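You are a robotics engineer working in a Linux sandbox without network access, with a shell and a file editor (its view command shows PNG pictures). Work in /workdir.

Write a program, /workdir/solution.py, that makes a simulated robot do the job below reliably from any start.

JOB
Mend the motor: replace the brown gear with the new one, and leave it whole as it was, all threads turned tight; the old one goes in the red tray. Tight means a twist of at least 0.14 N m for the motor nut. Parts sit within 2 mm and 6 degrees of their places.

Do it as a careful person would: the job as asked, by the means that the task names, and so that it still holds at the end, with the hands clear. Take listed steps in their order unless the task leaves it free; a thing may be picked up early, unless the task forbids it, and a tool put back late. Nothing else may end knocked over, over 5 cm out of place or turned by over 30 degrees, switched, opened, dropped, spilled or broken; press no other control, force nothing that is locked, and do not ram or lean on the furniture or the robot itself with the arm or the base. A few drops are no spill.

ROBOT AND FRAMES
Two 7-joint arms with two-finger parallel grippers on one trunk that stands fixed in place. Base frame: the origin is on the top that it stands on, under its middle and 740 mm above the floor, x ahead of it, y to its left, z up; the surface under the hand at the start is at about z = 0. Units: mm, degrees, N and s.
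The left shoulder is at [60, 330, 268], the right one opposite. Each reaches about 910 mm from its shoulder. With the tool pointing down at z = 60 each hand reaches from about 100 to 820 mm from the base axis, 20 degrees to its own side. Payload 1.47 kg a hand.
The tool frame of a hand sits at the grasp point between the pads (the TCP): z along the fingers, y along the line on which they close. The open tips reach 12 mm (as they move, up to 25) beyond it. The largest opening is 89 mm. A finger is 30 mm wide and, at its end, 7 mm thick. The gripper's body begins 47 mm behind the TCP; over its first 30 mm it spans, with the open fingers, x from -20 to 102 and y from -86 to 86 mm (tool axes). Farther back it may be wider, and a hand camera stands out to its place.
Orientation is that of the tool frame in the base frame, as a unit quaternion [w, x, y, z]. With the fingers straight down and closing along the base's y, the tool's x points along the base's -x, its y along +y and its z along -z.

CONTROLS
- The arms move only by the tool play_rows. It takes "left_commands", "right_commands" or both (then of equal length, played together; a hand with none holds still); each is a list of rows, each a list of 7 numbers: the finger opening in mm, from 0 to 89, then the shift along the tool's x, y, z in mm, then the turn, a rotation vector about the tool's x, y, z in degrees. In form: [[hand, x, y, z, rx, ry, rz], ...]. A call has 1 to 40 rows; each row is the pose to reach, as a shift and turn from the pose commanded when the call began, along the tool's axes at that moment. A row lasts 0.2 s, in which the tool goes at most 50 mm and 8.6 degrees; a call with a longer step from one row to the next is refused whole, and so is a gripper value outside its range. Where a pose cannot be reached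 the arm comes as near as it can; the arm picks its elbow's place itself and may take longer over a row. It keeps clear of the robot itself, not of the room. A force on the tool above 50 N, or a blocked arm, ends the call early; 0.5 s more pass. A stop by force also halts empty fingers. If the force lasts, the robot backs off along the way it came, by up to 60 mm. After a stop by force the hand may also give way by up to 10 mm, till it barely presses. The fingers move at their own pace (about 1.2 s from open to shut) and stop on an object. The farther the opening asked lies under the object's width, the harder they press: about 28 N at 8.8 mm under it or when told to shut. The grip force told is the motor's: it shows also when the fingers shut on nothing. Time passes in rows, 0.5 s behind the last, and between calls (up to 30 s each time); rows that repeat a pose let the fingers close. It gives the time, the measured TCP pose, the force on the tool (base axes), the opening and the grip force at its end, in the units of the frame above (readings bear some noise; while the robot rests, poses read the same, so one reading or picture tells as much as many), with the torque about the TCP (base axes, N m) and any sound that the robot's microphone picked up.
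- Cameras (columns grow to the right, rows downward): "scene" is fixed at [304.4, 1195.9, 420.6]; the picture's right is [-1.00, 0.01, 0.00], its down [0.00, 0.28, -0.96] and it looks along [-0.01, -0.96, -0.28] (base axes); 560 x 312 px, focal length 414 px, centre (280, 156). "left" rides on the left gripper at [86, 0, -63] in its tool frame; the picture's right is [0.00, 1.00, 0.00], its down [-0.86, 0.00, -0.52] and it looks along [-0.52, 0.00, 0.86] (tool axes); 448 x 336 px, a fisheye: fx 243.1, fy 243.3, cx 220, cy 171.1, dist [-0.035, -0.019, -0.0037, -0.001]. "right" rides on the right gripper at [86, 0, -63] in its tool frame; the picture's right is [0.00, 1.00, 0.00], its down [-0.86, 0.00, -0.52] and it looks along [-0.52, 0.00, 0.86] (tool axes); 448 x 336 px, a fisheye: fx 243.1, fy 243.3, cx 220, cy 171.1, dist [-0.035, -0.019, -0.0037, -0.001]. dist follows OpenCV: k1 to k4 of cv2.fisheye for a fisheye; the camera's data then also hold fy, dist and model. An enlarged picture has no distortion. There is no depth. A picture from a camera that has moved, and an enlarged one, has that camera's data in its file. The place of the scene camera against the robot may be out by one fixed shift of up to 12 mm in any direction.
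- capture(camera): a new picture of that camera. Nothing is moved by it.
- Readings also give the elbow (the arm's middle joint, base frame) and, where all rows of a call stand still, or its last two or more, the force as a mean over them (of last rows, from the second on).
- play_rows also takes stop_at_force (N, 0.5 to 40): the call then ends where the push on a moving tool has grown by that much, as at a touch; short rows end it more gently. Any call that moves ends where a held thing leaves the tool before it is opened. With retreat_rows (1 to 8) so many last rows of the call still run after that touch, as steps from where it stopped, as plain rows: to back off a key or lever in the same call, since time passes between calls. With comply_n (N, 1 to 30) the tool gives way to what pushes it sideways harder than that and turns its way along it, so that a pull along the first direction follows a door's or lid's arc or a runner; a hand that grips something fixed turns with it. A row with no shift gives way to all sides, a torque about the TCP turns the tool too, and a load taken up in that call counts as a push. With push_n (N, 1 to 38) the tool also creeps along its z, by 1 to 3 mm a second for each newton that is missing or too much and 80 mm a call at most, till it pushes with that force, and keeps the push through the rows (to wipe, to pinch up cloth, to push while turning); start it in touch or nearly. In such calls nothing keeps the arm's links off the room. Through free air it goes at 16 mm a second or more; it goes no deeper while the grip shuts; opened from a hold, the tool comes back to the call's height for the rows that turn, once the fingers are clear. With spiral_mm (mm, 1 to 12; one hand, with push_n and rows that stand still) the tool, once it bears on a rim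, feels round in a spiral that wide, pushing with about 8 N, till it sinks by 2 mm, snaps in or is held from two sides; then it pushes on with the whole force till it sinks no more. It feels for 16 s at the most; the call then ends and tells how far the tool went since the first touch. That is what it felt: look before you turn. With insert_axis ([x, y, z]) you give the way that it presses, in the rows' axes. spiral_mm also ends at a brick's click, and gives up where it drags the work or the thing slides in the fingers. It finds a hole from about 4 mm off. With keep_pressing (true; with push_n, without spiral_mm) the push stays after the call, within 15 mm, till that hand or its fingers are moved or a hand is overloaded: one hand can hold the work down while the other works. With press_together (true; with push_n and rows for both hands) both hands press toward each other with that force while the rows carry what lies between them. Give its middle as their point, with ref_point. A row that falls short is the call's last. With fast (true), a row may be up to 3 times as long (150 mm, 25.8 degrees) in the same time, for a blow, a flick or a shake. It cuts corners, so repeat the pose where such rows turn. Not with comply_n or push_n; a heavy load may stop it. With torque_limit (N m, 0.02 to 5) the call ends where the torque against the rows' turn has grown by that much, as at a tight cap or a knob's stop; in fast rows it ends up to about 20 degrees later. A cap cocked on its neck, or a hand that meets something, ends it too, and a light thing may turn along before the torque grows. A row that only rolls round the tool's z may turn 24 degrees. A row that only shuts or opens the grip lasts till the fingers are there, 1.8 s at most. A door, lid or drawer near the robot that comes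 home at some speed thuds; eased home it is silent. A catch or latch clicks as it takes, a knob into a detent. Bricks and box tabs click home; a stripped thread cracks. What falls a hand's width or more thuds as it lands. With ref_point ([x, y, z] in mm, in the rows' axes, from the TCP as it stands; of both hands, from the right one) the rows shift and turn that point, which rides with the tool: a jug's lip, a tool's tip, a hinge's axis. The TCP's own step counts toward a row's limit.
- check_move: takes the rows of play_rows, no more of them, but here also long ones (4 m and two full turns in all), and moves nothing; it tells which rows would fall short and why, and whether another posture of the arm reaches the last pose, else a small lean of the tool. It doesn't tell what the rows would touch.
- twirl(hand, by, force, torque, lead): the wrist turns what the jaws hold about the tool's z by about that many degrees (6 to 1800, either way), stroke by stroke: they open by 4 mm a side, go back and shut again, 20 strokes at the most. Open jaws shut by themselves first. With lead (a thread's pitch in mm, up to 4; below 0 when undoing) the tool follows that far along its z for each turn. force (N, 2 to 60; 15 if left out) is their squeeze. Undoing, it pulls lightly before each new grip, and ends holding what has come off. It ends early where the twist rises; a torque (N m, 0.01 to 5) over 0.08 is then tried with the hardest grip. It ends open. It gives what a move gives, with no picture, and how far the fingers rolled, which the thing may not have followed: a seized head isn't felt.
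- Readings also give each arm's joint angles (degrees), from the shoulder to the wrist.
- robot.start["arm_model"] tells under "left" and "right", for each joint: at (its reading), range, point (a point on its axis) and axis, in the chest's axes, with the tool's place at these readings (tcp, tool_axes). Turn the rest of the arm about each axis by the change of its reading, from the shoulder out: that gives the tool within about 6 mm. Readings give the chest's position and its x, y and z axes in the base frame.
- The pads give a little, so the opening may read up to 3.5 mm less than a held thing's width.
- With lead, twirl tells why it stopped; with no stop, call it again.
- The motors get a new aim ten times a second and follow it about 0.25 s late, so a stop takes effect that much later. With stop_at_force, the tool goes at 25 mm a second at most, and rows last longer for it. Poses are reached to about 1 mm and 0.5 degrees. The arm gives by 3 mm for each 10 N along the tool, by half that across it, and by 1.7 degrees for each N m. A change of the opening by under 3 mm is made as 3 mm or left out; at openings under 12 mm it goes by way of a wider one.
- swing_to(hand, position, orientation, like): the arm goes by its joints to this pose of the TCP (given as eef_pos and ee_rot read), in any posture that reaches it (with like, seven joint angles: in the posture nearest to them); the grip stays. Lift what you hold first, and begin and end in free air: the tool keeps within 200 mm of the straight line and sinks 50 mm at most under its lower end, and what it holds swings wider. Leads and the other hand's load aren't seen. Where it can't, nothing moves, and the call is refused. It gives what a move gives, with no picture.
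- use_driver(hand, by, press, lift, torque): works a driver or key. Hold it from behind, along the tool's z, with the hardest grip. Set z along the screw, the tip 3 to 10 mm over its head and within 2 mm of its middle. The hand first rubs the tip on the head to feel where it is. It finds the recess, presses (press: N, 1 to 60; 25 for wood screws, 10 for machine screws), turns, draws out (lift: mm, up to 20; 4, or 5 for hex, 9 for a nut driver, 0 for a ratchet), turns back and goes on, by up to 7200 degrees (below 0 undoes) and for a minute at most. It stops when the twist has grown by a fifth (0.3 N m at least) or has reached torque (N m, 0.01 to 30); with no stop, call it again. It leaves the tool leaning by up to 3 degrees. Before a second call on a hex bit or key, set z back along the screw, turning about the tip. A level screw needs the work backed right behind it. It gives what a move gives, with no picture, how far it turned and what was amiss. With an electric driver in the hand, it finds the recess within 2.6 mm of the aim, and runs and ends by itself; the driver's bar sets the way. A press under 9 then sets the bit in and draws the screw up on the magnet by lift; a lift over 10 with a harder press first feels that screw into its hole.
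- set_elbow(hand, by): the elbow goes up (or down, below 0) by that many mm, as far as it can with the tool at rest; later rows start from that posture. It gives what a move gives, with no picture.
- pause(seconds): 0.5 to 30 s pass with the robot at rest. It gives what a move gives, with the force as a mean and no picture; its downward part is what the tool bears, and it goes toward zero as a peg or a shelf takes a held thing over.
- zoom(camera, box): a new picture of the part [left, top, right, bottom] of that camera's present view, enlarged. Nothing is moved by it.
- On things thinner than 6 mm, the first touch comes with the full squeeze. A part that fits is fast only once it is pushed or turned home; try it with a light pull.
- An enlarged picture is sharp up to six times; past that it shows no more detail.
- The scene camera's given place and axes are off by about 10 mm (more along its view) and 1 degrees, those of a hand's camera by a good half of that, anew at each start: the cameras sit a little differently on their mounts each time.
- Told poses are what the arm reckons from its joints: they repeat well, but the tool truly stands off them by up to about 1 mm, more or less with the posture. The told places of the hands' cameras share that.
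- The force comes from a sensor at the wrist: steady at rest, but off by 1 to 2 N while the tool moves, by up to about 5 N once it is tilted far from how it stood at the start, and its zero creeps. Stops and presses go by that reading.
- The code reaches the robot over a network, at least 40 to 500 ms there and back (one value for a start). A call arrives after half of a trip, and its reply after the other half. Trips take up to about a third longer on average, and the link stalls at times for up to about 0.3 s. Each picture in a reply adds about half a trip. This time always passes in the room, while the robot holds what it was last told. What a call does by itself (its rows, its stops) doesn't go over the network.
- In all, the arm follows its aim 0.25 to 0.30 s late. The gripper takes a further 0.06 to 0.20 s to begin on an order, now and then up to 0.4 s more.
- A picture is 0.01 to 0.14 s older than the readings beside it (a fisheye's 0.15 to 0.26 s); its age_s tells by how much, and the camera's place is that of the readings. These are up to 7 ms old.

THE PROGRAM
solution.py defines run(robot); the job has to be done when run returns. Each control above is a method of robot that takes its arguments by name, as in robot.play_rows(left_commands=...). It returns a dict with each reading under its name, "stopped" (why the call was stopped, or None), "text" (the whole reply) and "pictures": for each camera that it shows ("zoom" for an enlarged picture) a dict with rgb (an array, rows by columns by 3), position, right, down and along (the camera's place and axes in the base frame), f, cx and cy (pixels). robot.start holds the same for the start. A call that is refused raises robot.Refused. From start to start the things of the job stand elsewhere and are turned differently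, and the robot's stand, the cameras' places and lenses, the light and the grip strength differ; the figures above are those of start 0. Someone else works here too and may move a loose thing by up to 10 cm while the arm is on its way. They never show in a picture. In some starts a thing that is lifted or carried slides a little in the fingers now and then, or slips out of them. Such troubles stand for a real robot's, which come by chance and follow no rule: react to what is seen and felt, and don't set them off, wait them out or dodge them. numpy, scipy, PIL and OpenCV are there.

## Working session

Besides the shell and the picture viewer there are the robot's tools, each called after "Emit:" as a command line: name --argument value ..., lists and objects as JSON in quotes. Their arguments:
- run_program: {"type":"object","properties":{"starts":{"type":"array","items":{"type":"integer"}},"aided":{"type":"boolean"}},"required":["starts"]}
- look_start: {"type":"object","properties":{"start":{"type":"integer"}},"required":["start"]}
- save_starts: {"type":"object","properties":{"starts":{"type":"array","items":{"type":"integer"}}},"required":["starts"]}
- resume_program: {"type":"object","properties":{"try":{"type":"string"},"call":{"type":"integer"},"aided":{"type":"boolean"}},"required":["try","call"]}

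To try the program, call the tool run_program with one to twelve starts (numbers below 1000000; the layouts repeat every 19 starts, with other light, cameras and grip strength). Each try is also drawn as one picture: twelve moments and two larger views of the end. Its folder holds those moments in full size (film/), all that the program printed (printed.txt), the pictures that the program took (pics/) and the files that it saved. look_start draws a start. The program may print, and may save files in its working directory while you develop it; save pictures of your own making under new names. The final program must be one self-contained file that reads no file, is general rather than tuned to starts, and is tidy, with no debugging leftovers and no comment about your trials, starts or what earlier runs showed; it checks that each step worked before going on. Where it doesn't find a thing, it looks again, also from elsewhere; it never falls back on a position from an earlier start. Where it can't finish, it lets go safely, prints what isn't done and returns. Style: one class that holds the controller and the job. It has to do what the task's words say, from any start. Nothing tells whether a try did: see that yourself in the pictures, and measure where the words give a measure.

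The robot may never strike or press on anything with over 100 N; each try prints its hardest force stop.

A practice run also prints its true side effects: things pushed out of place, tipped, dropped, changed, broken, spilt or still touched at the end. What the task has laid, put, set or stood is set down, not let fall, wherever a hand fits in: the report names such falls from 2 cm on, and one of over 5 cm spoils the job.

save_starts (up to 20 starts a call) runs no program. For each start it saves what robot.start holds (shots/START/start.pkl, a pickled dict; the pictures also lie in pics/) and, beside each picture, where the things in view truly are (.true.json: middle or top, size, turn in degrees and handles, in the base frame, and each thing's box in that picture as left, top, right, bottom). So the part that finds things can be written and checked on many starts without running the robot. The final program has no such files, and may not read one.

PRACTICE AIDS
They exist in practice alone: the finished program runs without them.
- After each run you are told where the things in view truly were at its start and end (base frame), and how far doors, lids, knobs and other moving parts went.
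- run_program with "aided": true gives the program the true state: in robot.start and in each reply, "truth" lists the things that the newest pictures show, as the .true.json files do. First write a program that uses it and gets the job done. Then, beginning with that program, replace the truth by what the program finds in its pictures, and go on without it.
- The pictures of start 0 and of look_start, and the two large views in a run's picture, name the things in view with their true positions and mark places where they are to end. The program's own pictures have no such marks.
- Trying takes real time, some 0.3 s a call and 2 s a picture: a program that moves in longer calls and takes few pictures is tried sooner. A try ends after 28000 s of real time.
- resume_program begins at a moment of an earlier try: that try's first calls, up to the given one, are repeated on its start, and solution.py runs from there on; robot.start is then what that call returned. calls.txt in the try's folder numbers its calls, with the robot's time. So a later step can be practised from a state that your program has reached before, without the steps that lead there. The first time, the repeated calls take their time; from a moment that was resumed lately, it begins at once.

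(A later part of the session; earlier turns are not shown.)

View /tmp/m.png

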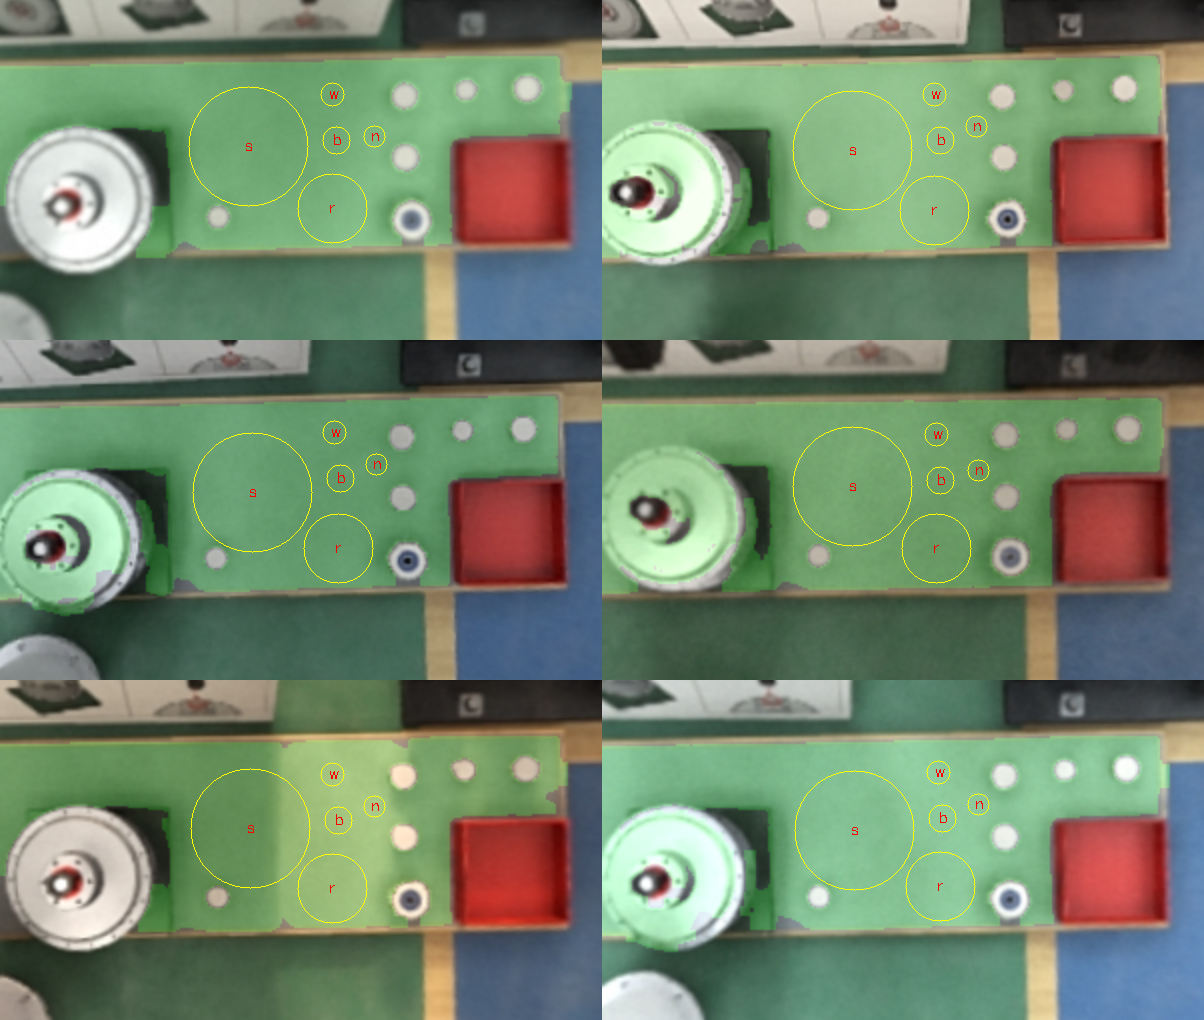

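```bash
cd /workdir && wc -l dev/main.py && cat dev/main.py | sed -n 1,520p
```

```text
1011 dev/main.py
"""Mend the hub motor: strip it down to its gears, change the brown one and build it up again.

The left arm does the work, fingers down. Units are mm, degrees and N, in the robot's base frame.
A part's pose is [x, y, z, yaw, lean about x, lean about y] of the middle of its underside.
"""
import contextlib
from itertools import chain, product

import cv2
import numpy as np
from scipy.interpolate import NearestNDInterpolator
from scipy.optimize import least_squares
from scipy.spatial.transform import Rotation


def heading(degrees):
    return np.array([np.cos(np.radians(degrees)), np.sin(np.radians(degrees))])


def bearing_of(vector):
    return np.degrees(np.arctan2(vector[1], vector[0]))


def nearest(angle, period, wanted):
    """The angle, give or take whole periods, that lies closest to the wanted one."""
    return wanted + (angle - wanted + period / 2) % period - period / 2


def circle(radius, z, wall=0.0, at=(0.0, 0.0), count=48, arc=(0, 360), hole=False):
    """Outline points: rows of x, y, z, the outward normal's x, y and the depth of the wall below."""
    out = heading(arc[0] + (np.arange(count) + 0.5) / count * (arc[1] - arc[0])).T
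    return np.c_[at + radius * out, np.full(count, z), -out if hole else out, np.full(count, wall)]


def band(inner, outer, z, wall=0.0, at=(0.0, 0.0), count=48):
    return np.r_[circle(outer, z, wall, at, count), circle(inner, z, wall, at, count, hole=True)]


def flat(normal, distance, span, z, wall, count=8):
    return np.array([[*(distance * heading(normal) + s * heading(normal + 90)), z, *heading(normal), wall]
                     for s in np.linspace(*span, count)])


def hand_shape(opening):
    """Points on the fingers, the gripper's body and the wrist, in the tool's axes from between the fingertips."""
    fingers = [(x, side * (opening / 2 + out), -back) for x in (-16, -8, 0, 8, 16) for side in (-1, 1)
               for out, back in ((0, 0), (8, 0), (14, 30))]
    body = [(x, y, -72) for x in (-22, 20, 62, 104) for y in (-88, -44, 0, 44, 88)]
    wrist = [(*(55 * heading(a)), -back) for a in range(0, 360, 45) for back in (120, 170)]
    return np.array(fingers + body + wrist)


BOARD_Z = 12.0
PAD = 8.0
AXLE_TOP = 137.0
PIN_CIRCLE = 27.0
PITCH = 1.25
TIGHT = 0.26    # N m, with a good margin over the 0.14 that the nut needs
SHOULDER = np.array([60.0, 330.0])
THIRDS, SIXTHS = range(0, 360, 120), range(0, 360, 60)

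# Looks: the colour (tone) inside the outline, the turn after which it repeats (period) and the share
# of it that has to be seen. In the hand's shade the nut's top looks darker than its walls.
# Sizes: radius, height, the width between the fingers, the height of the fingertips over the
# underside (bite), that of the underside in the motor (seat) and where teeth or pins meet (mesh).
# The round parts have facets; turned by that angle (facet) off a corner, the fingers lie flat on two.
GEAR = dict(tone='blue', period=0, share=0.6, outline=band(6.22, 9.24, 12),
            radius=19, height=12, width=38, bite=2, seat=75, on='gear set', mesh=86.5)
PARTS = {
    'nut': dict(
        tone='dark', period=60, share=0.4,
        outline=np.vstack([flat(a, 9.5, (-4.4, 4.4), 15, 15) for a in SIXTHS] + [circle(6.25, 15, count=24)]),
        radius=11, height=15, width=19, bite=1.8, seat=127, on='shell'),
    'shaded nut': dict(
        tone='dark', period=60, height=15,
        outline=np.vstack([flat(a, 9.5, (-4.4, 4.4), 15, wall) for a in SIXTHS for wall in (0, 15)])),
    'washer': dict(
        tone='red', period=0, share=0.52, outline=band(6.27, 12.45, 5, 5),
        radius=12.5, height=5, width=23.2, facet=22.5, bite=0.7, seat=122, on='shell'),
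    'shell': dict(
        tone='dark', period=60, share=0.5,
        outline=np.vstack([circle(2.05, 78, 0, 17.5 * heading(a), 12) for a in SIXTHS]),
        radius=60, height=78, width=42.5, facet=15, bite=62, seat=44, on='bearing'),
    'bearing': dict(
        tone='red', period=0, share=0.45, outline=band(8.6, 11.75, 8),
        radius=14, height=8, width=27, facet=15, bite=0.7, seat=101, on='gear set'),
    'retainer': dict(
        tone='blue', period=120, share=0.25,
        outline=np.vstack([rows for a in THIRDS for rows in (
            circle(7.96, 3, 3, PIN_CIRCLE * heading(a), 20, (a - 135, a + 135)),
            circle(4.3, 3, 3, PIN_CIRCLE * heading(a), 16, hole=True),
            circle(10.95, 14, 14, count=8, arc=(a + 32, a + 88)),
            flat(a + 90, 4.9, (-19, -12), 3, 3, 6), flat(a - 90, 4.9, (12, 19), 3, 3, 6))]),
        radius=35, height=14, width=20.3, facet=22.5, bite=7.4, seat=87, on='gear set', mesh=93.5),
    'new gear': GEAR,
    'brown gear': GEAR,
    'gear set': dict(
        tone='blue', period=120, share=0.3, radius=46, height=12, seat=75,
        outline=np.vstack([circle(9.24, 12, 0, PIN_CIRCLE * heading(a), 32) for a in THIRDS])),
}

# Poses from which the hand's camera overlooks the bench: x, y, z, yaw, pitch.
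LOOKOUTS = [(420, 310, 400, -45, 20), (330, 250, 400, -135, 15), (450, 450, 380, -135, 15), (300, 430, 400, -45, 20)]
# The middles of the patches of the bench that are searched one by one.
PATCHES = [(250, 230), (470, 450), (470, 210), (230, 470), (470, 680), (690, 400)]


class MotorRepair:
    def __init__(self, robot):
        self.robot = robot
        self.now = robot.start
        self.aim, self.yaw, self.pitch, self.grip = self.tcp, 0.0, 0.0, 89.0
        self.turn = self.facing(0)  # the commanded rotation; aim is the commanded place
        self.drifted = False        # whether a stop has left these two only roughly known
        camera = robot.start['pictures']['left']
        self.lens = dict(camera, position=(camera['position'] - self.tcp) @ self.axes,
                         **{key: camera[key] @ self.axes for key in ('right', 'down', 'along')})
        self.mount = np.zeros(6)    # how the camera sits off its told place: shift and turn
        self.home = None            # the tool's yaw with the camera facing from the motor to the tray
        self.motor = None           # the axle's x, y
        self.tray = None            # the tray's x, y, yaw
        self.relief = NearestNDInterpolator([[0, 0]], [0])  # how high the things of the bench stand at an x, y
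        self.overviews = []         # how the bench looked at first, and before the present step
        self.good_gears = []        # the places of the two gears that stay
        self.blocked = []           # yaws at which the fingers met something since the last good grip
        self.built_yaw = {}         # how parts were turned in the motor
        self.spots = {}             # where parts are to be parked
        self.lying = {}             # the poses of the parts that are out of their seats
        self.held = None            # the part in the fingers,
        self.offset = None          # its place along the tool's axes
        self.twist = 0.0            # its yaw against the tool's
        self.empty = 0.0            # and the opening below which it is gone

    # ------------------------------------------------------------------ moving

    @property
    def tcp(self):
        return np.array(self.now['left_eef_pos'], float)

    @property
    def axes(self):
        return Rotation.from_quat(np.roll(self.now['left_ee_rot'], -1)).as_matrix()

    @property
    def force(self):
        return np.array(self.now['left_wrist_force'], float)

    @property
    def ahead(self):
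        """The level direction from the fingers to the camera's side."""
        return heading(self.yaw + 180)

    @property
    def hang(self):
        """From the TCP to the underside of the held part."""
        return self.facing(self.yaw).apply(self.offset)

    @staticmethod
    def facing(yaw, pitch=0.0):
        return Rotation.from_euler('ZY', [yaw, 180 + pitch], degrees=True)

    @staticmethod
    def reach_of_tips(opening):
        return np.interp(opening, [0, 19, 30, 38, 45, 55, 70, 89], [24.7, 25.3, 25, 24.5, 23.8, 22.3, 18.9, 12.5])

    @staticmethod
    def handy(yaw, period, xy, bias=0.0):
        """Of the yaws that grip alike, the one nearest to the middle of the wrist's free range there."""
        return nearest(yaw, period, bearing_of(xy[:2] - SHOULDER) - 150 + bias)

    def move(self, *legs, **guards):
        """Play legs, each a dict of the xy, z, yaw, pitch and grip to reach, with the step and turn of a row.

        An empty leg is a row of standing still. Tells whether the arm got there without a stop.
        """
        poses, at, yaw, pitch, grip = [], self.aim, self.yaw, self.pitch, self.grip
        for leg in legs:
            to = np.r_[leg.get('xy', at)[:2], leg.get('z', at[2])]
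            roll, nod, grip = leg.get('yaw', yaw) - yaw, leg.get('pitch', pitch) - pitch, leg.get('grip', grip)
            way = np.linalg.norm(to - at)
            turn = leg.get('turn', 23.5 if way < 6 and nod == pitch == 0 else 8.4)
            count = int(np.ceil(max(way / leg.get('step', 40), np.hypot(roll, nod) / turn, 0.5) - 1e-6))
            poses += [(grip, at + s * (to - at), yaw + s * roll, pitch + s * nod) for s in np.arange(1, count + 1) / count]
            _, at, yaw, pitch = poses[-1]
        for first in range(0, len(poses), 40):
            batch, before, start = poses[first:first + 40], self.yaw, self.aim
            back = self.turn.inv()
            rows = [np.r_[g, back.apply(p - self.aim), (back * self.facing(y, n)).as_rotvec(degrees=True)].tolist()
                    for g, p, y, n in batch]
            self.now = self.robot.play_rows(left_commands=rows, **guards)
            self.grip, self.aim, self.yaw, self.pitch = batch[-1]
            self.turn = self.facing(self.yaw, self.pitch)
            stopped = bool(self.now['stopped']) or np.linalg.norm(self.aim - self.tcp) > 12
            if stopped and 'stop_at_force' in guards and np.linalg.norm((self.aim - self.tcp)[:2]) < 2.5:
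                self.aim = np.r_[self.aim[:2], self.tcp[2]]
            elif stopped or 'push_n' in guards:
                self.aim, self.turn, self.drifted = self.tcp, Rotation.from_matrix(self.axes), True
                self.yaw = nearest(bearing_of(self.axes[:, 1]) - 90, 360, (before + self.yaw) / 2)
            self.check_grip(start)
            if stopped:
                return False
        return True

    def check_grip(self, start):
        """Notice when the held part has left the fingers on the way from start."""
        if not self.held or self.grip > 0:
            return
        part = PARTS[self.held]
        if self.now['stopped'] and not any(word in self.now['stopped'] for word in ('force', 'torque')):
            self.now = self.robot.pause(seconds=0.5)
        if self.now['left_gripper_width'] < self.empty:
            name, self.held, xy = self.held, None, (start + self.tcp)[:2] / 2
            self.lying[name] = np.r_[xy, part['seat'] if self.near_motor(xy, 35) else BOARD_Z, self.yaw + self.twist, 0, 0]
            self.move(dict(grip=part['width'] + 9))
            raise RuntimeError(f'the {name} slipped out of the fingers')

    def swing(self, x, y, z, yaw, pitch=0.0, like=None):
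        """Go by the joints, into the posture with the elbow up unless another is given."""
        azimuth, start = bearing_of([x, y] - SHOULDER), self.aim
        like = like or [-azimuth - 15, -45, 15, 140, 10, 85, 175 + yaw - azimuth]
        self.now = self.robot.swing_to(
            hand='left', position=[float(x), float(y), float(z)], like=[float(a) for a in like],
            orientation=np.roll(self.facing(yaw, pitch).as_quat(), 1).tolist())
        self.aim, self.yaw, self.pitch = np.array([x, y, z], float), yaw, pitch
        self.turn, self.drifted = self.facing(yaw, pitch), bool(self.now['stopped'])
        if self.drifted:
            self.aim, self.turn = self.tcp, Rotation.from_matrix(self.axes)
        self.check_grip(start)
        if self.drifted:
            raise RuntimeError('the arm did not reach its pose')

    def travel(self, xy, z, yaw=None, **more):
        """Go to a pose above everything on the way, and come to rest there."""
        yaw = self.yaw if yaw is None else yaw
        level = AXLE_TOP + 12 + (-self.hang[2] if self.held else 25)
        if np.linalg.norm(xy[:2] - self.aim[:2]) < 45 and not self.drifted:
            level = min(level, self.aim[2])
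        level = max(level, z)
        legs = [dict(z=level, step=30), {}] if self.aim[2] < level - 1 else []
        if self.drifted:
            self.move(*legs, {})
            self.swing(*self.aim, self.yaw, self.pitch, like=list(self.now['left_joint angles']))
            legs = []
        if abs(yaw - self.yaw) > 35 and self.pitch == 0:
            cramped = self.relief(self.aim[:2] + circle(90, 0)[:, :2]).max() > 60
            legs.append(dict(xy=xy, z=level) if cramped else dict(yaw=yaw))
        legs.append(dict(xy=xy, z=level, yaw=yaw, pitch=0.0, **more))
        if level > z:
            legs += [{}, dict(z=z, step=30)]
        if not self.move(*legs, {}, {}):
            raise RuntimeError('the arm was stopped on its way')
        self.drifted = np.linalg.norm(self.aim - self.tcp) > 1.8

    def clear_right_hand(self):
        axes = Rotation.from_quat(np.roll(self.now['right_ee_rot'], -1)).as_matrix()
        way = (np.array([300.0, -220.0, 430.0]) - self.now['right_eef_pos']) @ axes
        count = int(np.linalg.norm(way) / 45) + 1
        self.now = self.robot.play_rows(right_commands=[[89.0, *(way * (i + 1) / count).tolist(), 0, 0, 0] for i in range(count)])

    def height_at(self, points, name):
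        """How high the bench and the things on it, but for this part, stand under the points."""
        towers = [(self.motor, 60, 104), (self.motor, 22, AXLE_TOP)]
        for other, pose in self.lying.items():
            top = pose[2] + PARTS[other]['height']
            if other != name:
                towers += [(pose, 22, top), (pose, 60, top - 18)] if other == 'shell' else [(pose, PARTS[other]['radius'], top)]
        xy = points[..., :2]
        return np.max([self.relief(xy).reshape(xy.shape[:-1])]
                      + [top * (np.linalg.norm(xy - at[:2], axis=-1) < radius + 2) for at, radius, top in towers], axis=0)

    def roomiest(self, name, places, usual, step, opening, shifts=(0,), pitch=0.0):
        """The place for the fingertips and the yaw that leave the hand most room.

        Earlier places are preferred; so are small shifts along the pads and few steps off the usual yaw.
        """
        options = []
        for (rank, place), turn, shift in product(enumerate(places), range(0, 360, step), shifts):
            yaw = self.handy(usual + turn, 360, place, -25)
            if abs(yaw - self.handy(0, 1, place, -25)) < 166:
                tips = place + np.r_[shift * heading(yaw + 180), 0]
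                points = tips + self.facing(yaw, pitch).apply(hand_shape(opening))
                cost = (np.maximum(self.height_at(points, name) - points[:, 2], 0).sum() + 3 * rank + abs(shift)
< truncated 84 characters >0, 0)) < 20 for met in self.blocked))
                options.append((cost, tips, yaw))
        return min(options, key=lambda option: option[0])[1:]

    def open_places(self, name):
        """Level places on the board among the parked parts, the widest first."""
        grid = self.plane(self.spots['washer'], BOARD_Z, 90, 3)
        level = np.pad(self.height_at(grid, name) == BOARD_Z, 1).astype(np.uint8)
        room = cv2.distanceTransform(level, cv2.DIST_L2, 5)[1:-1, 1:-1]
        best = (room == cv2.dilate(room, np.ones((7, 7)))) & (room > 0.75 * room.max())
        return grid[best][np.argsort(-room[best])]

    # ------------------------------------------------------------------ seeing

    def in_camera(self, picture, points, mount):
        axes = np.c_[picture['right'], picture['down'], picture['along']]
        return ((points - picture['position']) @ axes - mount[:3]) @ Rotation.from_rotvec(mount[3:], degrees=True).as_matrix()

    def project(self, picture, points):
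        q = self.in_camera(picture, points, self.mount)
        if picture.get('model') == 'fisheye':
            off = np.hypot(q[..., 0], q[..., 1]) + 1e-9
            angle = np.arctan2(off, q[..., 2])
            scale = np.where(angle < 1.3, angle * np.polyval(np.r_[picture['dist'][::-1], 1], angle ** 2), 9) / off
        else:
            scale = 1 / np.maximum(q[..., 2], 1e-3)
        return q[..., :2] * scale[..., None] * [picture['f'], picture.get('fy', picture['f'])] + [picture['cx'], picture['cy']]

    def sample(self, picture, image, points):
        """The image's values at a 2-d array of points in space; NaN outside of the picture."""
        pixels = np.clip(self.project(picture, points) - 0.5, -9, 9999).astype(np.float32)
        return cv2.remap(image, pixels[..., 0], pixels[..., 1], cv2.INTER_LINEAR, borderValue=(np.nan,) * 3)

    @staticmethod
    def plane(middle, z, half, step, yaw=0.0):
        """A square grid of points on a level plane; its columns run toward yaw."""
        ticks = np.arange(-half, half + step / 2, step)
        xy = middle[:2] + ticks[None, :, None] * heading(yaw) + ticks[:, None, None] * heading(yaw + 90)
        return np.dstack([xy, np.full(xy.shape[:2], z)])

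    @staticmethod
    def tone(picture, name):
        """How red, blue, brown or dark each pixel is, whatever the light."""
        colour = cv2.GaussianBlur(picture['rgb'].astype(np.float32), (0, 0), 0.8)
        (r, g, b), total = cv2.split(colour), colour.sum(axis=2) + 30
        if name == 'dark':
            return -0.3 * np.log(colour.max(axis=2) + 8)
        return {'red': r - np.maximum(g, b), 'blue': b - (r + 2 * g) / 3, 'brown': r - b}[name] / total

    def wide(self):
        return self.robot.capture(camera='left')['pictures']['left']

    def close_up(self, point, radius):
        """An enlarged picture that holds a ball of that radius round the point."""
        camera = dict(self.lens, position=self.tcp + self.axes @ self.lens['position'],
                      **{key: self.axes @ self.lens[key] for key in ('right', 'down', 'along')})
        size = np.array(self.lens['rgb'].shape[1::-1], float)
        half = np.clip(1.1 * camera['f'] * radius / np.linalg.norm(point - camera['position']), size[0] / 12, size[1] / 2.2)
        middle = np.clip(self.project(camera, point), half + 0.01, size - half - 0.01)
        return self.robot.zoom(camera='left', box=np.r_[middle - half, middle + half].tolist())['pictures']['zoom']

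    @staticmethod
    def silhouette(part, pose, eye):
        """The part's outline as seen from the eye: walls that face it end at their lower edge."""
        outline = part['outline']
        turn = (Rotation.from_rotvec([*pose[4:], 0], degrees=True) * Rotation.from_euler('z', pose[3], degrees=True)).as_matrix()
        points, normals = outline[:, :3] @ turn.T + pose[:3], outline[:, 3:5] @ turn[:, :2].T
        facing = np.sum(normals * (eye - points), axis=1) > 0
        return points - np.outer(facing * outline[:, 5], turn[:, 2]), normals

    def matches(self, picture, name, guess, reach):
        """Try the outline at all yaws and all level shifts within reach: the best few as (score, pose), best first."""
        part, step = PARTS[name], 0.6
        eye = picture['position'] + np.c_[picture['right'], picture['down'], picture['along']] @ self.mount[:3]
        z = guess[2] + part['outline'][:, 2].mean()
        poses = [np.r_[guess[:3], guess[3] + turn, guess[4:]] for turn in np.arange(-part['period'] / 2, part['period'] / 2 + 0.1, 3)]
        outlines = [self.silhouette(part, pose, eye) for pose in poses]
        cells = [np.round(((eye + (p - eye) * (z - eye[2]) / (p[:, 2:] - eye[2]))[:, :2] - guess[:2]) / step).astype(int) for p, _ in outlines]
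        rim, shift = np.abs(cells).max(), int(reach / step)
        above = self.sample(picture, self.tone(picture, part['tone']), self.plane(guess, z, (rim + shift) * step, step))
        fall = np.nan_to_num(np.dstack(np.gradient(-cv2.GaussianBlur(above, (0, 0), 1))[::-1]))
        fall /= np.maximum(np.linalg.norm(fall, axis=2, keepdims=True), 0.04)
        scores = []
        for cell, (_, normals) in zip(cells, outlines):
            stencil = np.zeros((2 * rim + 1, 2 * rim + 1, 2), np.float32)
            np.add.at(stencil, (cell[:, 1] + rim, cell[:, 0] + rim), normals[:, :2] / len(cell))
            scores.append(cv2.matchTemplate(fall, stencil, cv2.TM_CCORR))
        score, turn = np.max(scores, axis=0), np.argmax(scores, axis=0)
        peaks = np.argwhere(score == cv2.dilate(score, np.ones((25, 25))))
        return [(score[i, j], poses[turn[i, j]] + step * np.array([j - shift, i - shift, 0, 0, 0, 0]))
                for i, j in peaks[np.argsort(-score[tuple(peaks.T)])[:4]]]

    def edges(self, picture, image, part, pose, span, grain):
        """The edge pixel near each outline point, and the direction across it in grains a pixel (zero if none)."""
        points, normals = self.silhouette(part, pose, picture['position'])
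        normals = grain * normals
        steps = np.arange(-span - 0.3, span + 0.31, 0.05)
        profile = self.sample(picture, image, points[:, None] + steps[:, None] * normals[:, None])
        windows = np.lib.stride_tricks.sliding_window_view(np.nan_to_num(-np.diff(profile)), 12, axis=1)
        first = windows.sum(axis=2).argmax(axis=1)
        slopes = windows[np.arange(len(points)), first]
        weights = np.maximum(slopes, 0) ** 2 + 1e-12
        points = points + normals * (steps[first] + 0.05 * weights @ (np.arange(12) + 0.5) / weights.sum(axis=1))[:, None]
        pixels = self.project(picture, points)
        across = (self.project(picture, points + np.cross([0, 0, 0.1], normals)) - pixels)[:, ::-1] * [1, -1]
        per_grain = 10 * np.sum(across * (self.project(picture, points + 0.1 * normals) - pixels), axis=1)
        return pixels, across * ((slopes.sum(axis=1) > 0.07) / (per_grain + 1e-12))[:, None]

    def fit(self, picture, name, guess, reach, loose):
        """The pose at which the outline lies best on the picture's edges, and the share of it that does.

        A loose fit finds height and lean too. Lengths across edges count in grains: a mm, or more from afar.
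        """
        part = PARTS[name]
        image = self.tone(picture, part['tone'])
        _, pose = self.matches(picture, name, guess, reach)[0]
        free = np.diag([1, 1, loose, part['period'] > 0, loose, loose]).astype(float)
        grain = max(1.0, np.linalg.norm(pose[:3] + [0, 0, part['height']] - picture['position']) / 190)

        def misfit(change):
            points, _ = self.silhouette(part, pose + free @ change, picture['position'])
            return np.r_[np.sum((self.project(picture, points) - pixels) * across, axis=1), 0.01 * change]

        for span in (1.4 / grain, 0.8, 0.4):
            pixels, across = self.edges(picture, image, part, pose, span, grain)
            result = least_squares(misfit, np.zeros(6), loss='cauchy', f_scale=span / 4)
            pose = pose + free @ result.x
        share = np.mean((np.abs(result.fun[:-6]) < 0.2) & across.any(axis=1))
        self.note(f'fit {name} loose={int(loose)} share={share:.2f}', pose, pose - guess)
        return pose, share

    def locate(self, name, guess, reach, loose=False):
        """A part's pose from a close-up, or None. Even a loose part is taken as level at the guessed height if that fits."""
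        part = PARTS[name]
        size = np.linalg.norm(part['outline'][:, :2], axis=1).max()
        picture = self.close_up(guess[:3] + [0, 0, part['outline'][:, 2].mean()], size + reach + 2)
        (pose, share), look = max(((self.fit(picture, look, np.r_[guess[:4], 0, 0], reach, False), look)
                                   for look in PARTS if look in (name, 'shaded ' + name)), key=lambda fit: fit[0][1])
        if loose:
            free, better = self.fit(picture, look, guess, reach, True)
            if better > share + (-0.05 if abs(free[2] - guess[2]) > 2.5 else 0.15):
                pose, share = free, better
        if share < part['share'] or part is GEAR and (self.brownness(picture, pose) > 0.11) != (name == 'brown gear'):
            return None
        return pose

    def brownness(self, picture, gear):
        value = np.nanmedian(self.sample(picture, self.tone(picture, 'brown'), circle(13.5, gear[2] + 12, at=gear[:2])[None, :, :3]))
        self.note('brownness', value)
        return value

    def spot_tray(self, picture):
        """The x, y and yaw of the red square, or None."""
        grid = self.plane(picture['position'], BOARD_Z + 18, 500, 2.0)
        red = (np.nan_to_num(self.sample(picture, self.tone(picture, 'red'), grid)) > 0.2).astype(np.uint8)
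        for contour in cv2.findContours(red, cv2.RETR_EXTERNAL, cv2.CHAIN_APPROX_NONE)[0]:
            middle, sides, yaw = cv2.minAreaRect(contour)
            if 44 < min(sides) and max(sides) < 62 and cv2.contourArea(contour) > 0.85 * sides[0] * sides[1]:
                return np.r_[grid[0, 0, :2] + 2 * np.array(middle), yaw]
        return None

    def bare_board(self, picture):
        """A grid that runs from the motor toward the tray, and where on it the board is bare."""
        grid = self.plane((self.motor + self.tray[:2]) / 2, BOARD_Z, 300, 2.0, self.home + 180)
        colour = np.log(np.nan_to_num(self.sample(picture, cv2.GaussianBlur(picture['rgb'].astype(np.float32), (0, 0), 0.8), grid)) + 10)
        light = colour.mean(axis=2)
        tint = colour - light[..., None]
        middle = len(grid) // 2
        grey = np.median(tint[middle - 10:middle + 30, middle - 35:middle + 35], axis=(0, 1))
        usual = cv2.medianBlur((light * 45).astype(np.uint8), 31) / 45
        bare = (np.abs(tint - grey).max(axis=2) < 0.1) & (light - usual < 0.17) & (light - usual > -0.45) & (light > 3.4)
        bare[:middle - 68] = bare[middle + 69:] = False
        labels = cv2.connectedComponents(cv2.morphologyEx(bare.astype(np.uint8), cv2.MORPH_OPEN, np.ones((5, 5))), connectivity=4)[1]
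        board = np.bincount(labels[middle - 10:middle + 30, middle - 35:middle + 35].ravel(), minlength=2)[1:].argmax() + 1
        return grid[..., :2], labels == board

    def far_side(self, xy):
        """How far places lie beside the line from the motor to the tray, away from the robot."""
        across = heading(self.home + 90)
        return (xy - self.motor) @ across * np.sign((self.motor - SHOULDER) @ across)

    def plan_spots(self, xy, bare):
        """Parking places on the bare board, close to the motor, with room for the fingers; or None."""
        along, aside = (xy - self.motor) @ heading(self.home + 180), self.far_side(xy)
        bare = bare & (np.hypot(along, aside) > 90) & (along > 0)
        cost, spots = along + 0.7 * aside, {}
        for name in ('shell', 'retainer', 'bearing', 'washer', 'nut'):
            radius = PARTS[name]['radius']
            size = (radius + 4,) * 2 if radius > 30 else (int(radius) + 10, int(radius) + 18)
            room = cv2.getStructuringElement(cv2.MORPH_ELLIPSE, size)
            fits = cv2.erode(bare.astype(np.uint8), room, borderValue=0) > 0
            if spots:
                fits &= (xy - spots['shell'][:2]) @ heading(self.home + 180) > 82
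            if not fits.any():
                return None
            spots[name] = np.r_[xy[fits][cost[fits].argmin()], BOARD_Z]
            bare &= np.linalg.norm(xy - spots[name][:2], axis=2) > radius + 3
        return spots

    def map_bench(self, xy, bare):
        """Heights: the board, what stands on it and, to be safe, a steep slope beyond its far edge."""
        board = cv2.fillConvexPoly(np.zeros(bare.shape, np.uint8), cv2.convexHull(cv2.findNonZero(bare.astype(np.uint8))), 1)
        heights = BOARD_Z * cv2.dilate(board, np.ones((7, 7))) + (PAD + 1) * (cv2.erode(board, np.ones((5, 5))) & ~bare)
        slope = 3 * (self.far_side(xy) - self.far_side(xy[bare]).max() - 22)
        self.relief = NearestNDInterpolator(xy.reshape(-1, 2), np.maximum(heights, slope).ravel())

    def overlook(self, lookout):
        if self.aim[2] < 220:
            self.move(dict(z=240))
        self.swing(*lookout)
        self.move({} if self.held else dict(grip=89))

    def overview(self):
        """A grid of places on the bench and their colours, always seen from the same pose."""
        middle = self.spots['shell'] + [0, 0, 10]
        self.overlook((*(middle[:2] - 30 * heading(self.home + 180)), 330, self.home, 25))
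        picture, grid = self.close_up(middle, 240), self.plane(middle, middle[2], 280, 1.0)
        colour = self.sample(picture, cv2.GaussianBlur(picture['rgb'].astype(np.float32), (0, 0), 0.7), grid)
        return grid[..., :2], np.log(np.nan_to_num(colour) + 15)

    def newcomers(self):
        """The x, y and long direction of what has turned up on the bench during this step, the clearest first."""
        xy, now = self.overview()
        blur, changes = np.ones((3, 3)), []
        for _, before in self.overviews:
            before = before + np.median(now - before, axis=(0, 1))
            changes.append(np.maximum(now - cv2.dilate(before, blur), cv2.erode(before, blur) - now).max(axis=2))
        change = np.min(changes, axis=0) * (self.height_at(xy, None) < 40)
        count, labels = cv2.connectedComponents(cv2.morphologyEx((change > 0.1).astype(np.uint8), cv2.MORPH_CLOSE, np.ones((5, 5))))
        found = []
        for label in range(1, count):
            places, weights = xy[labels == label], np.clip(change[labels == label], 0.01, 0.5) ** 2
            if len(places) > 50:
                long = np.linalg.eigh(np.cov(places.T, aweights=weights))[1][:, 1]
                found.append((weights.sum(), np.average(places, axis=0, weights=weights), bearing_of(long)))
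        self.note('newcomers', *[np.r_[w, at, a] for w, at, a in found])
        return [item[1:] for item in sorted(found, key=lambda item: -item[0])[:3]]
```

```bash
cd /workdir && sed -n 520,780p dev/main.py
```

```text
    def find_motor(self):
        for pose in self.search('shell', [PARTS['shell']['seat']]):
            self.motor, self.home = pose[:2], self.handy(0, 1, pose, 40)
            if self.calibrate():
                return
        raise RuntimeError('the motor was not found')

    def survey(self):
        """Find the tray and room to park the parts."""
        for lookout in LOOKOUTS:
            self.overlook(lookout)
            picture = self.wide()
            self.tray = self.spot_tray(picture)
            if self.tray is not None:
                self.home = self.handy(bearing_of(self.tray[:2] - self.motor), 180, self.motor)
                xy, bare = self.bare_board(picture)
                self.spots = self.plan_spots(xy, bare)
                self.note('survey', self.motor, self.tray, self.home, self.spots and np.ravel(list(self.spots.values())))
                if self.spots:
                    self.map_bench(xy, bare)
                    return
        raise RuntimeError('the tray or room to park the parts was not found')

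    def find_new_gear(self):
        sightings = (self.search('new gear', [BOARD_Z + PAD], near) for near in (self.spots['nut'], None))
        pose = self.first(chain(*sightings), 'the new gear was not found')
        self.spots['new gear'] = np.r_[pose[:2], BOARD_Z + PAD]
        self.lying['new gear'] = np.r_[self.spots['new gear'], 0, 0, 0]

    def calibrate(self):
        """Learn how the camera sits on the hand from views of the hub at several heights and yaws."""
        shell, sightings = PARTS['shell'], []
        for back, z, turn in ((0, 300, 0), (55, 195, 0), (0, 178, 0), (0, 178, -140)):
            self.travel(self.motor - back * heading(self.home + 180), z, self.home + turn)
            guess = np.r_[self.motor, shell['seat'], self.home, 0, 0]
            picture = self.close_up(guess[:3] + [0, 0, shell['height']], 36)
            pose, share = self.fit(picture, 'shell', guess, 18, loose=True)
            if share < shell['share'] or abs(pose[2] - shell['seat']) > 20:
                return False
            top = pose[:3] + Rotation.from_rotvec([*pose[4:], 0], degrees=True).apply([0, 0, shell['height']])
            sightings.append((picture, self.in_camera(picture, top, self.mount)))
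            self.motor = top[:2] if len(sightings) == 1 else self.motor

        def misfit(x):
            top = np.r_[x[6:], shell['seat'] + shell['height']]
            return np.concatenate([self.in_camera(p, top, x[:6]) - seen for p, seen in sightings] + [x[:6] * np.repeat([0.06, 0.5], 3)])

        result = least_squares(misfit, np.r_[self.mount, self.motor])
        self.note('calibration', result.x, result.fun[:-6])
        if np.abs(result.fun[:-6]).max() > 1.0:
            return False
        self.mount, self.motor = result.x[:6], result.x[6:]
        return True

    def search(self, name, heights, near=None):
        """Yields rough poses of a part with its underside at about one of these heights: near a place, or anywhere."""
        part, yaw = PARTS[name], self.built_yaw.get(name, 0)
        if near is None:
            views = product(LOOKOUTS, np.array(PATCHES, float))
        else:
            views = [((*(near[:2] - 40 * heading(self.home + 180)), 340, self.home, 10), near[:2])]
        for lookout, patch in views:
            if np.linalg.norm(self.aim - lookout[:3]) > 1:
                self.overlook(lookout)
            picture = self.close_up(np.r_[patch, np.mean(heights) + part['height']], 140)
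            found = [(score, pose) for z in heights for score, pose in self.matches(picture, name, np.r_[patch, z, yaw, 0, 0], 135)
                     if score > 0.2 and self.could_be(name, pose, picture['position'])]
            found.sort(key=lambda match: -match[0])
            self.note('search', name, patch, *[np.r_[score, pose[:3]] for score, pose in found[:4]])
            radius = min(part['radius'], 40) + 10
            fits = [self.fit(self.close_up(guess[:3] + [0, 0, part['height']], radius), name, guess, 6, loose=True)
                    for score, guess in found[:3] if score > 0.6 * found[0][0]]
            for pose, share in sorted(fits, key=lambda fit: -fit[1]):
                if (share > part['share'] and min(abs(pose[2] - np.array(heights))) < 25
                        and self.could_be(name, pose, picture['position'])):
                    yield pose

    def could_be(self, name, pose, eye):
        """A sighting counts if it is in safe reach. A loose part has to rest on something, and not be another one."""
        if self.relief(pose[:2]) > 25:
            return False
        if name not in self.lying:
            return True
        alike = [at[:3] for other, at in self.lying.items() if other != name and PARTS[other]['tone'] == PARTS[name]['tone']]
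        sight = (pose[:3] - eye) / np.linalg.norm(pose[:3] - eye)
        return (-20 < pose[2] < self.height_at(pose[:2] + circle(12, 0)[:, :2], name).max() + 20
                and all(np.linalg.norm(np.cross(at - eye, sight)) > 10 for at in alike + self.good_gears * (PARTS[name] is GEAR)))

    def find_in_motor(self, name, yaw):
        """Look at a part in its seat, which tells where the axle stands."""
        seat, turn = PARTS[name]['seat'], self.built_yaw.get(name, self.home)

        def view(xy, higher, reach):
            back, z = (72, 238) if self.held == 'shell' else (PIN_CIRCLE, 182)
            self.travel(xy[:2] - back * heading(yaw + 180), z + higher, yaw)
            return self.locate(name, np.r_[xy[:2], seat, turn, 0, 0], reach)

        def views():
            yield view(self.motor, 0, 5)
            yield view(self.motor, 40, 14)
            for pose in chain(self.search(name, [seat], self.motor), self.search(name, [seat])):
                yield view(pose, 0, 6)

        pose = self.first(views(), f'the {name} was not found in the motor')
        self.motor = pose[:2]
        self.built_yaw.setdefault(name, pose[3])
        return pose

    def find_loose(self, name):
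        """The pose of a part that is out of its seat: where it was last, else wherever it is now."""
        part, heights = PARTS[name], [BOARD_Z, 35, 60, 85, 105, 125]
        small = part['radius'] < 30

        def view(guess):
            _, yaw = self.plan_grip(name, guess)
            z = max(guess[2] + part['height'] + 75, AXLE_TOP + 40 if self.near_motor(guess, 150) else 125)
            self.travel(guess, z, yaw, grip=part['width'] + 10)
            pose = self.locate(name, guess, 9, loose=True)
            if pose is None or not self.could_be(name, pose, self.tcp):
                return None
            if small and np.hypot(*pose[4:]) > 15:
                self.tip_over(name, pose[:2], bearing_of(pose[4:]))
                return None
            return pose

        def views():
            yield view(self.lying[name])
            yield from map(view, self.search(name, heights, self.lying[name]))
            for xy, long in self.newcomers():
                yield view(np.r_[xy, BOARD_Z, self.lying[name][3], 0, 0])
                if small:
                    self.tip_over(name, xy, long)
            yield from map(view, self.search(name, heights))

        self.lying[name] = self.first(views(), f'the {name} was not found')
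        return self.lying[name]

    def find_tray(self):
        """The tray's middle, looked up anew with a part in the hand."""
        def views():
            self.travel(self.tray[:2] - 70 * self.ahead, 220)
            yield self.spot_tray(self.wide())
            for lookout in LOOKOUTS:
                self.overlook(lookout)
                yield self.spot_tray(self.wide())

        self.tray = self.first(views(), 'the tray was not found')
        self.note('tray', self.tray)
        return self.tray[:2]

    @staticmethod
    def first(sightings, complaint):
        for sighting in sightings:
            if sighting is not None:
                return sighting
        raise RuntimeError(complaint)

    def near_motor(self, xy, distance):
        return np.linalg.norm(xy[:2] - self.motor) < distance

    def check_hand(self):
        """Measure how the held part sits in the fingers; it has to sit level and near their middle."""
        pose = self.locate(self.held, np.r_[self.tcp + self.hang, self.yaw + self.twist, 0, 0], 9, loose=True)
        if pose is None:
            raise RuntimeError(f'the {self.held} has shifted in the fingers')
        seen = self.facing(self.yaw).inv().apply(pose[:3] - self.tcp)
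        self.note('offset', seen, self.offset, pose[3] - self.yaw - self.twist)
        if np.linalg.norm(seen - self.offset) < 1.6:
            seen[0] = (seen[0] + self.offset[0]) / 2
        self.offset, self.twist = seen, pose[3] - self.yaw
        part = PARTS[self.held]
        bite = self.offset[2] - self.reach_of_tips(part['width'])
        if np.hypot(*pose[4:]) > 3.5 or abs(self.offset[0]) > 6 or bite > (part['bite'] + part['height']) / 2:
            raise RuntimeError(f'the {self.held} has shifted in the fingers')

    # ------------------------------------------------------------------ handling

    def grasp(self, name, pose, xy, yaw):
        """Grip a part with the hand at that place and yaw."""
        part = PARTS[name]
        z = pose[2] + part['bite'] + self.reach_of_tips(part['width'])
        self.move(dict(xy=xy, yaw=yaw, grip=part['width'] + 12), {}, dict(z=z + min(part['height'], 20) + 4, step=20))
        self.move(dict(z=z, step=5), stop_at_force=5)
        if self.aim[2] < z + max(2.5, part['height'] - part['bite'] - 4):
            self.move(dict(grip=0))
        else:
            self.blocked.append(yaw)
        if self.grip > 0 or abs(self.now['left_gripper_width'] - part['width']) > 2.5:
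            self.open_and_rise(part['width'])
            raise RuntimeError(f'the {name} could not be gripped')
        self.held, self.twist, self.empty, self.blocked = name, pose[3] - yaw, part['width'] - 5, []
        self.offset = self.facing(yaw).inv().apply(pose[:3] - self.tcp) * [1, 0, 1]

    def grope(self, name, xy, yaw):
        """Grip a small part however it stands, with the fingertips down on the bench. Tells whether it is held."""
        part = PARTS[name]
        self.travel(xy, self.height_at(xy, name) + 2 * part['radius'] + 45, yaw, grip=2 * part['radius'] + 15)
        self.move(dict(z=20, step=5), stop_at_force=4)
        self.move(dict(z=self.tcp[2] + 2))
        self.move(dict(grip=0))
        if not part['height'] - 3 < self.now['left_gripper_width'] < 2 * part['radius'] + 5:
            self.blocked.append(yaw)
            self.open_and_rise(2 * part['radius'])
            return False
        self.held, self.offset, self.empty, self.blocked = name, np.array([0, 0, 26.0]), 2.0, []
        return True

    def tip_over(self, name, xy, long):
        """Take a small part that leans or stands on its rim, and lay it flat where there is room.

        If there was one to take, the step has to begin anew.
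        """
        part = PARTS[name]
        opening = 2 * part['radius'] + 15
        usual = self.handy(long - 90, 180, xy)
        if not self.grope(name, *self.roomiest(name, [np.r_[xy, BOARD_Z]], usual, 15, opening, (0, 6, -6))):
            return
        self.lift()
        place, yaw = self.roomiest(name, self.open_places(name), self.handy(0, 1, xy, -30), 15, opening, pitch=45)
        if abs(self.now['left_gripper_width'] - part['height']) < 2.5:
            self.set_down(place, self.handy(yaw + 90, 180, place))
            self.grope(name, place, yaw)
        if self.held:
            self.travel(place[:2] - 10 * heading(yaw + 180), 65, yaw)
            self.move(dict(pitch=45), {})
            self.move(dict(z=BOARD_Z + 15, step=3), stop_at_force=3)
            self.release()
        self.lying[name] = np.r_[place, 0, 0, 0]
        raise RuntimeError(f'the {name} had to be laid flat')

    def open_and_rise(self, width):
        self.move(dict(grip=width + 9), dict(z=self.aim[2] + 12, step=6), dict(z=self.aim[2] + 45, step=25))

    def release(self):
        name, self.lying[self.held] = self.held, np.r_[self.tcp + self.hang, self.yaw + self.twist, 0, 0]
        self.held = None
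        self.open_and_rise(PARTS[name]['width'])

    def lift(self):
        """Take the held part up, clear of the axle if it is on the motor."""
        clear = AXLE_TOP + 4 - self.hang[2]
        if not self.near_motor(self.aim, 60) or self.aim[2] > clear:
            return
        if self.held == 'nut' and self.near_motor(self.aim, 5):
            self.unscrew()
        elif self.held == 'bearing' and self.near_motor(self.aim, 5):
            self.wring(clear)
        elif not self.move(dict(z=min(self.aim[2] + 55, clear), step=5), stop_at_force=14):
            name = self.held
            self.move(dict(z=self.aim[2] - 25, step=3), stop_at_force=6)
            self.release()
            raise RuntimeError(f'the {name} was stuck')

    def wring(self, z):
        """Work a tight part along the axle by turning it to and fro, which takes little axial force."""
        start, yaw = self.aim[2], self.yaw
        count = 2 * int(np.ceil(abs(z - start) / 9))
        for i in range(0, count, 2):
            there, back = (start + (z - start) * (i + k) / count for k in (1, 2))
            self.move(dict(z=there, yaw=yaw - 130), dict(z=back, yaw=yaw))
```

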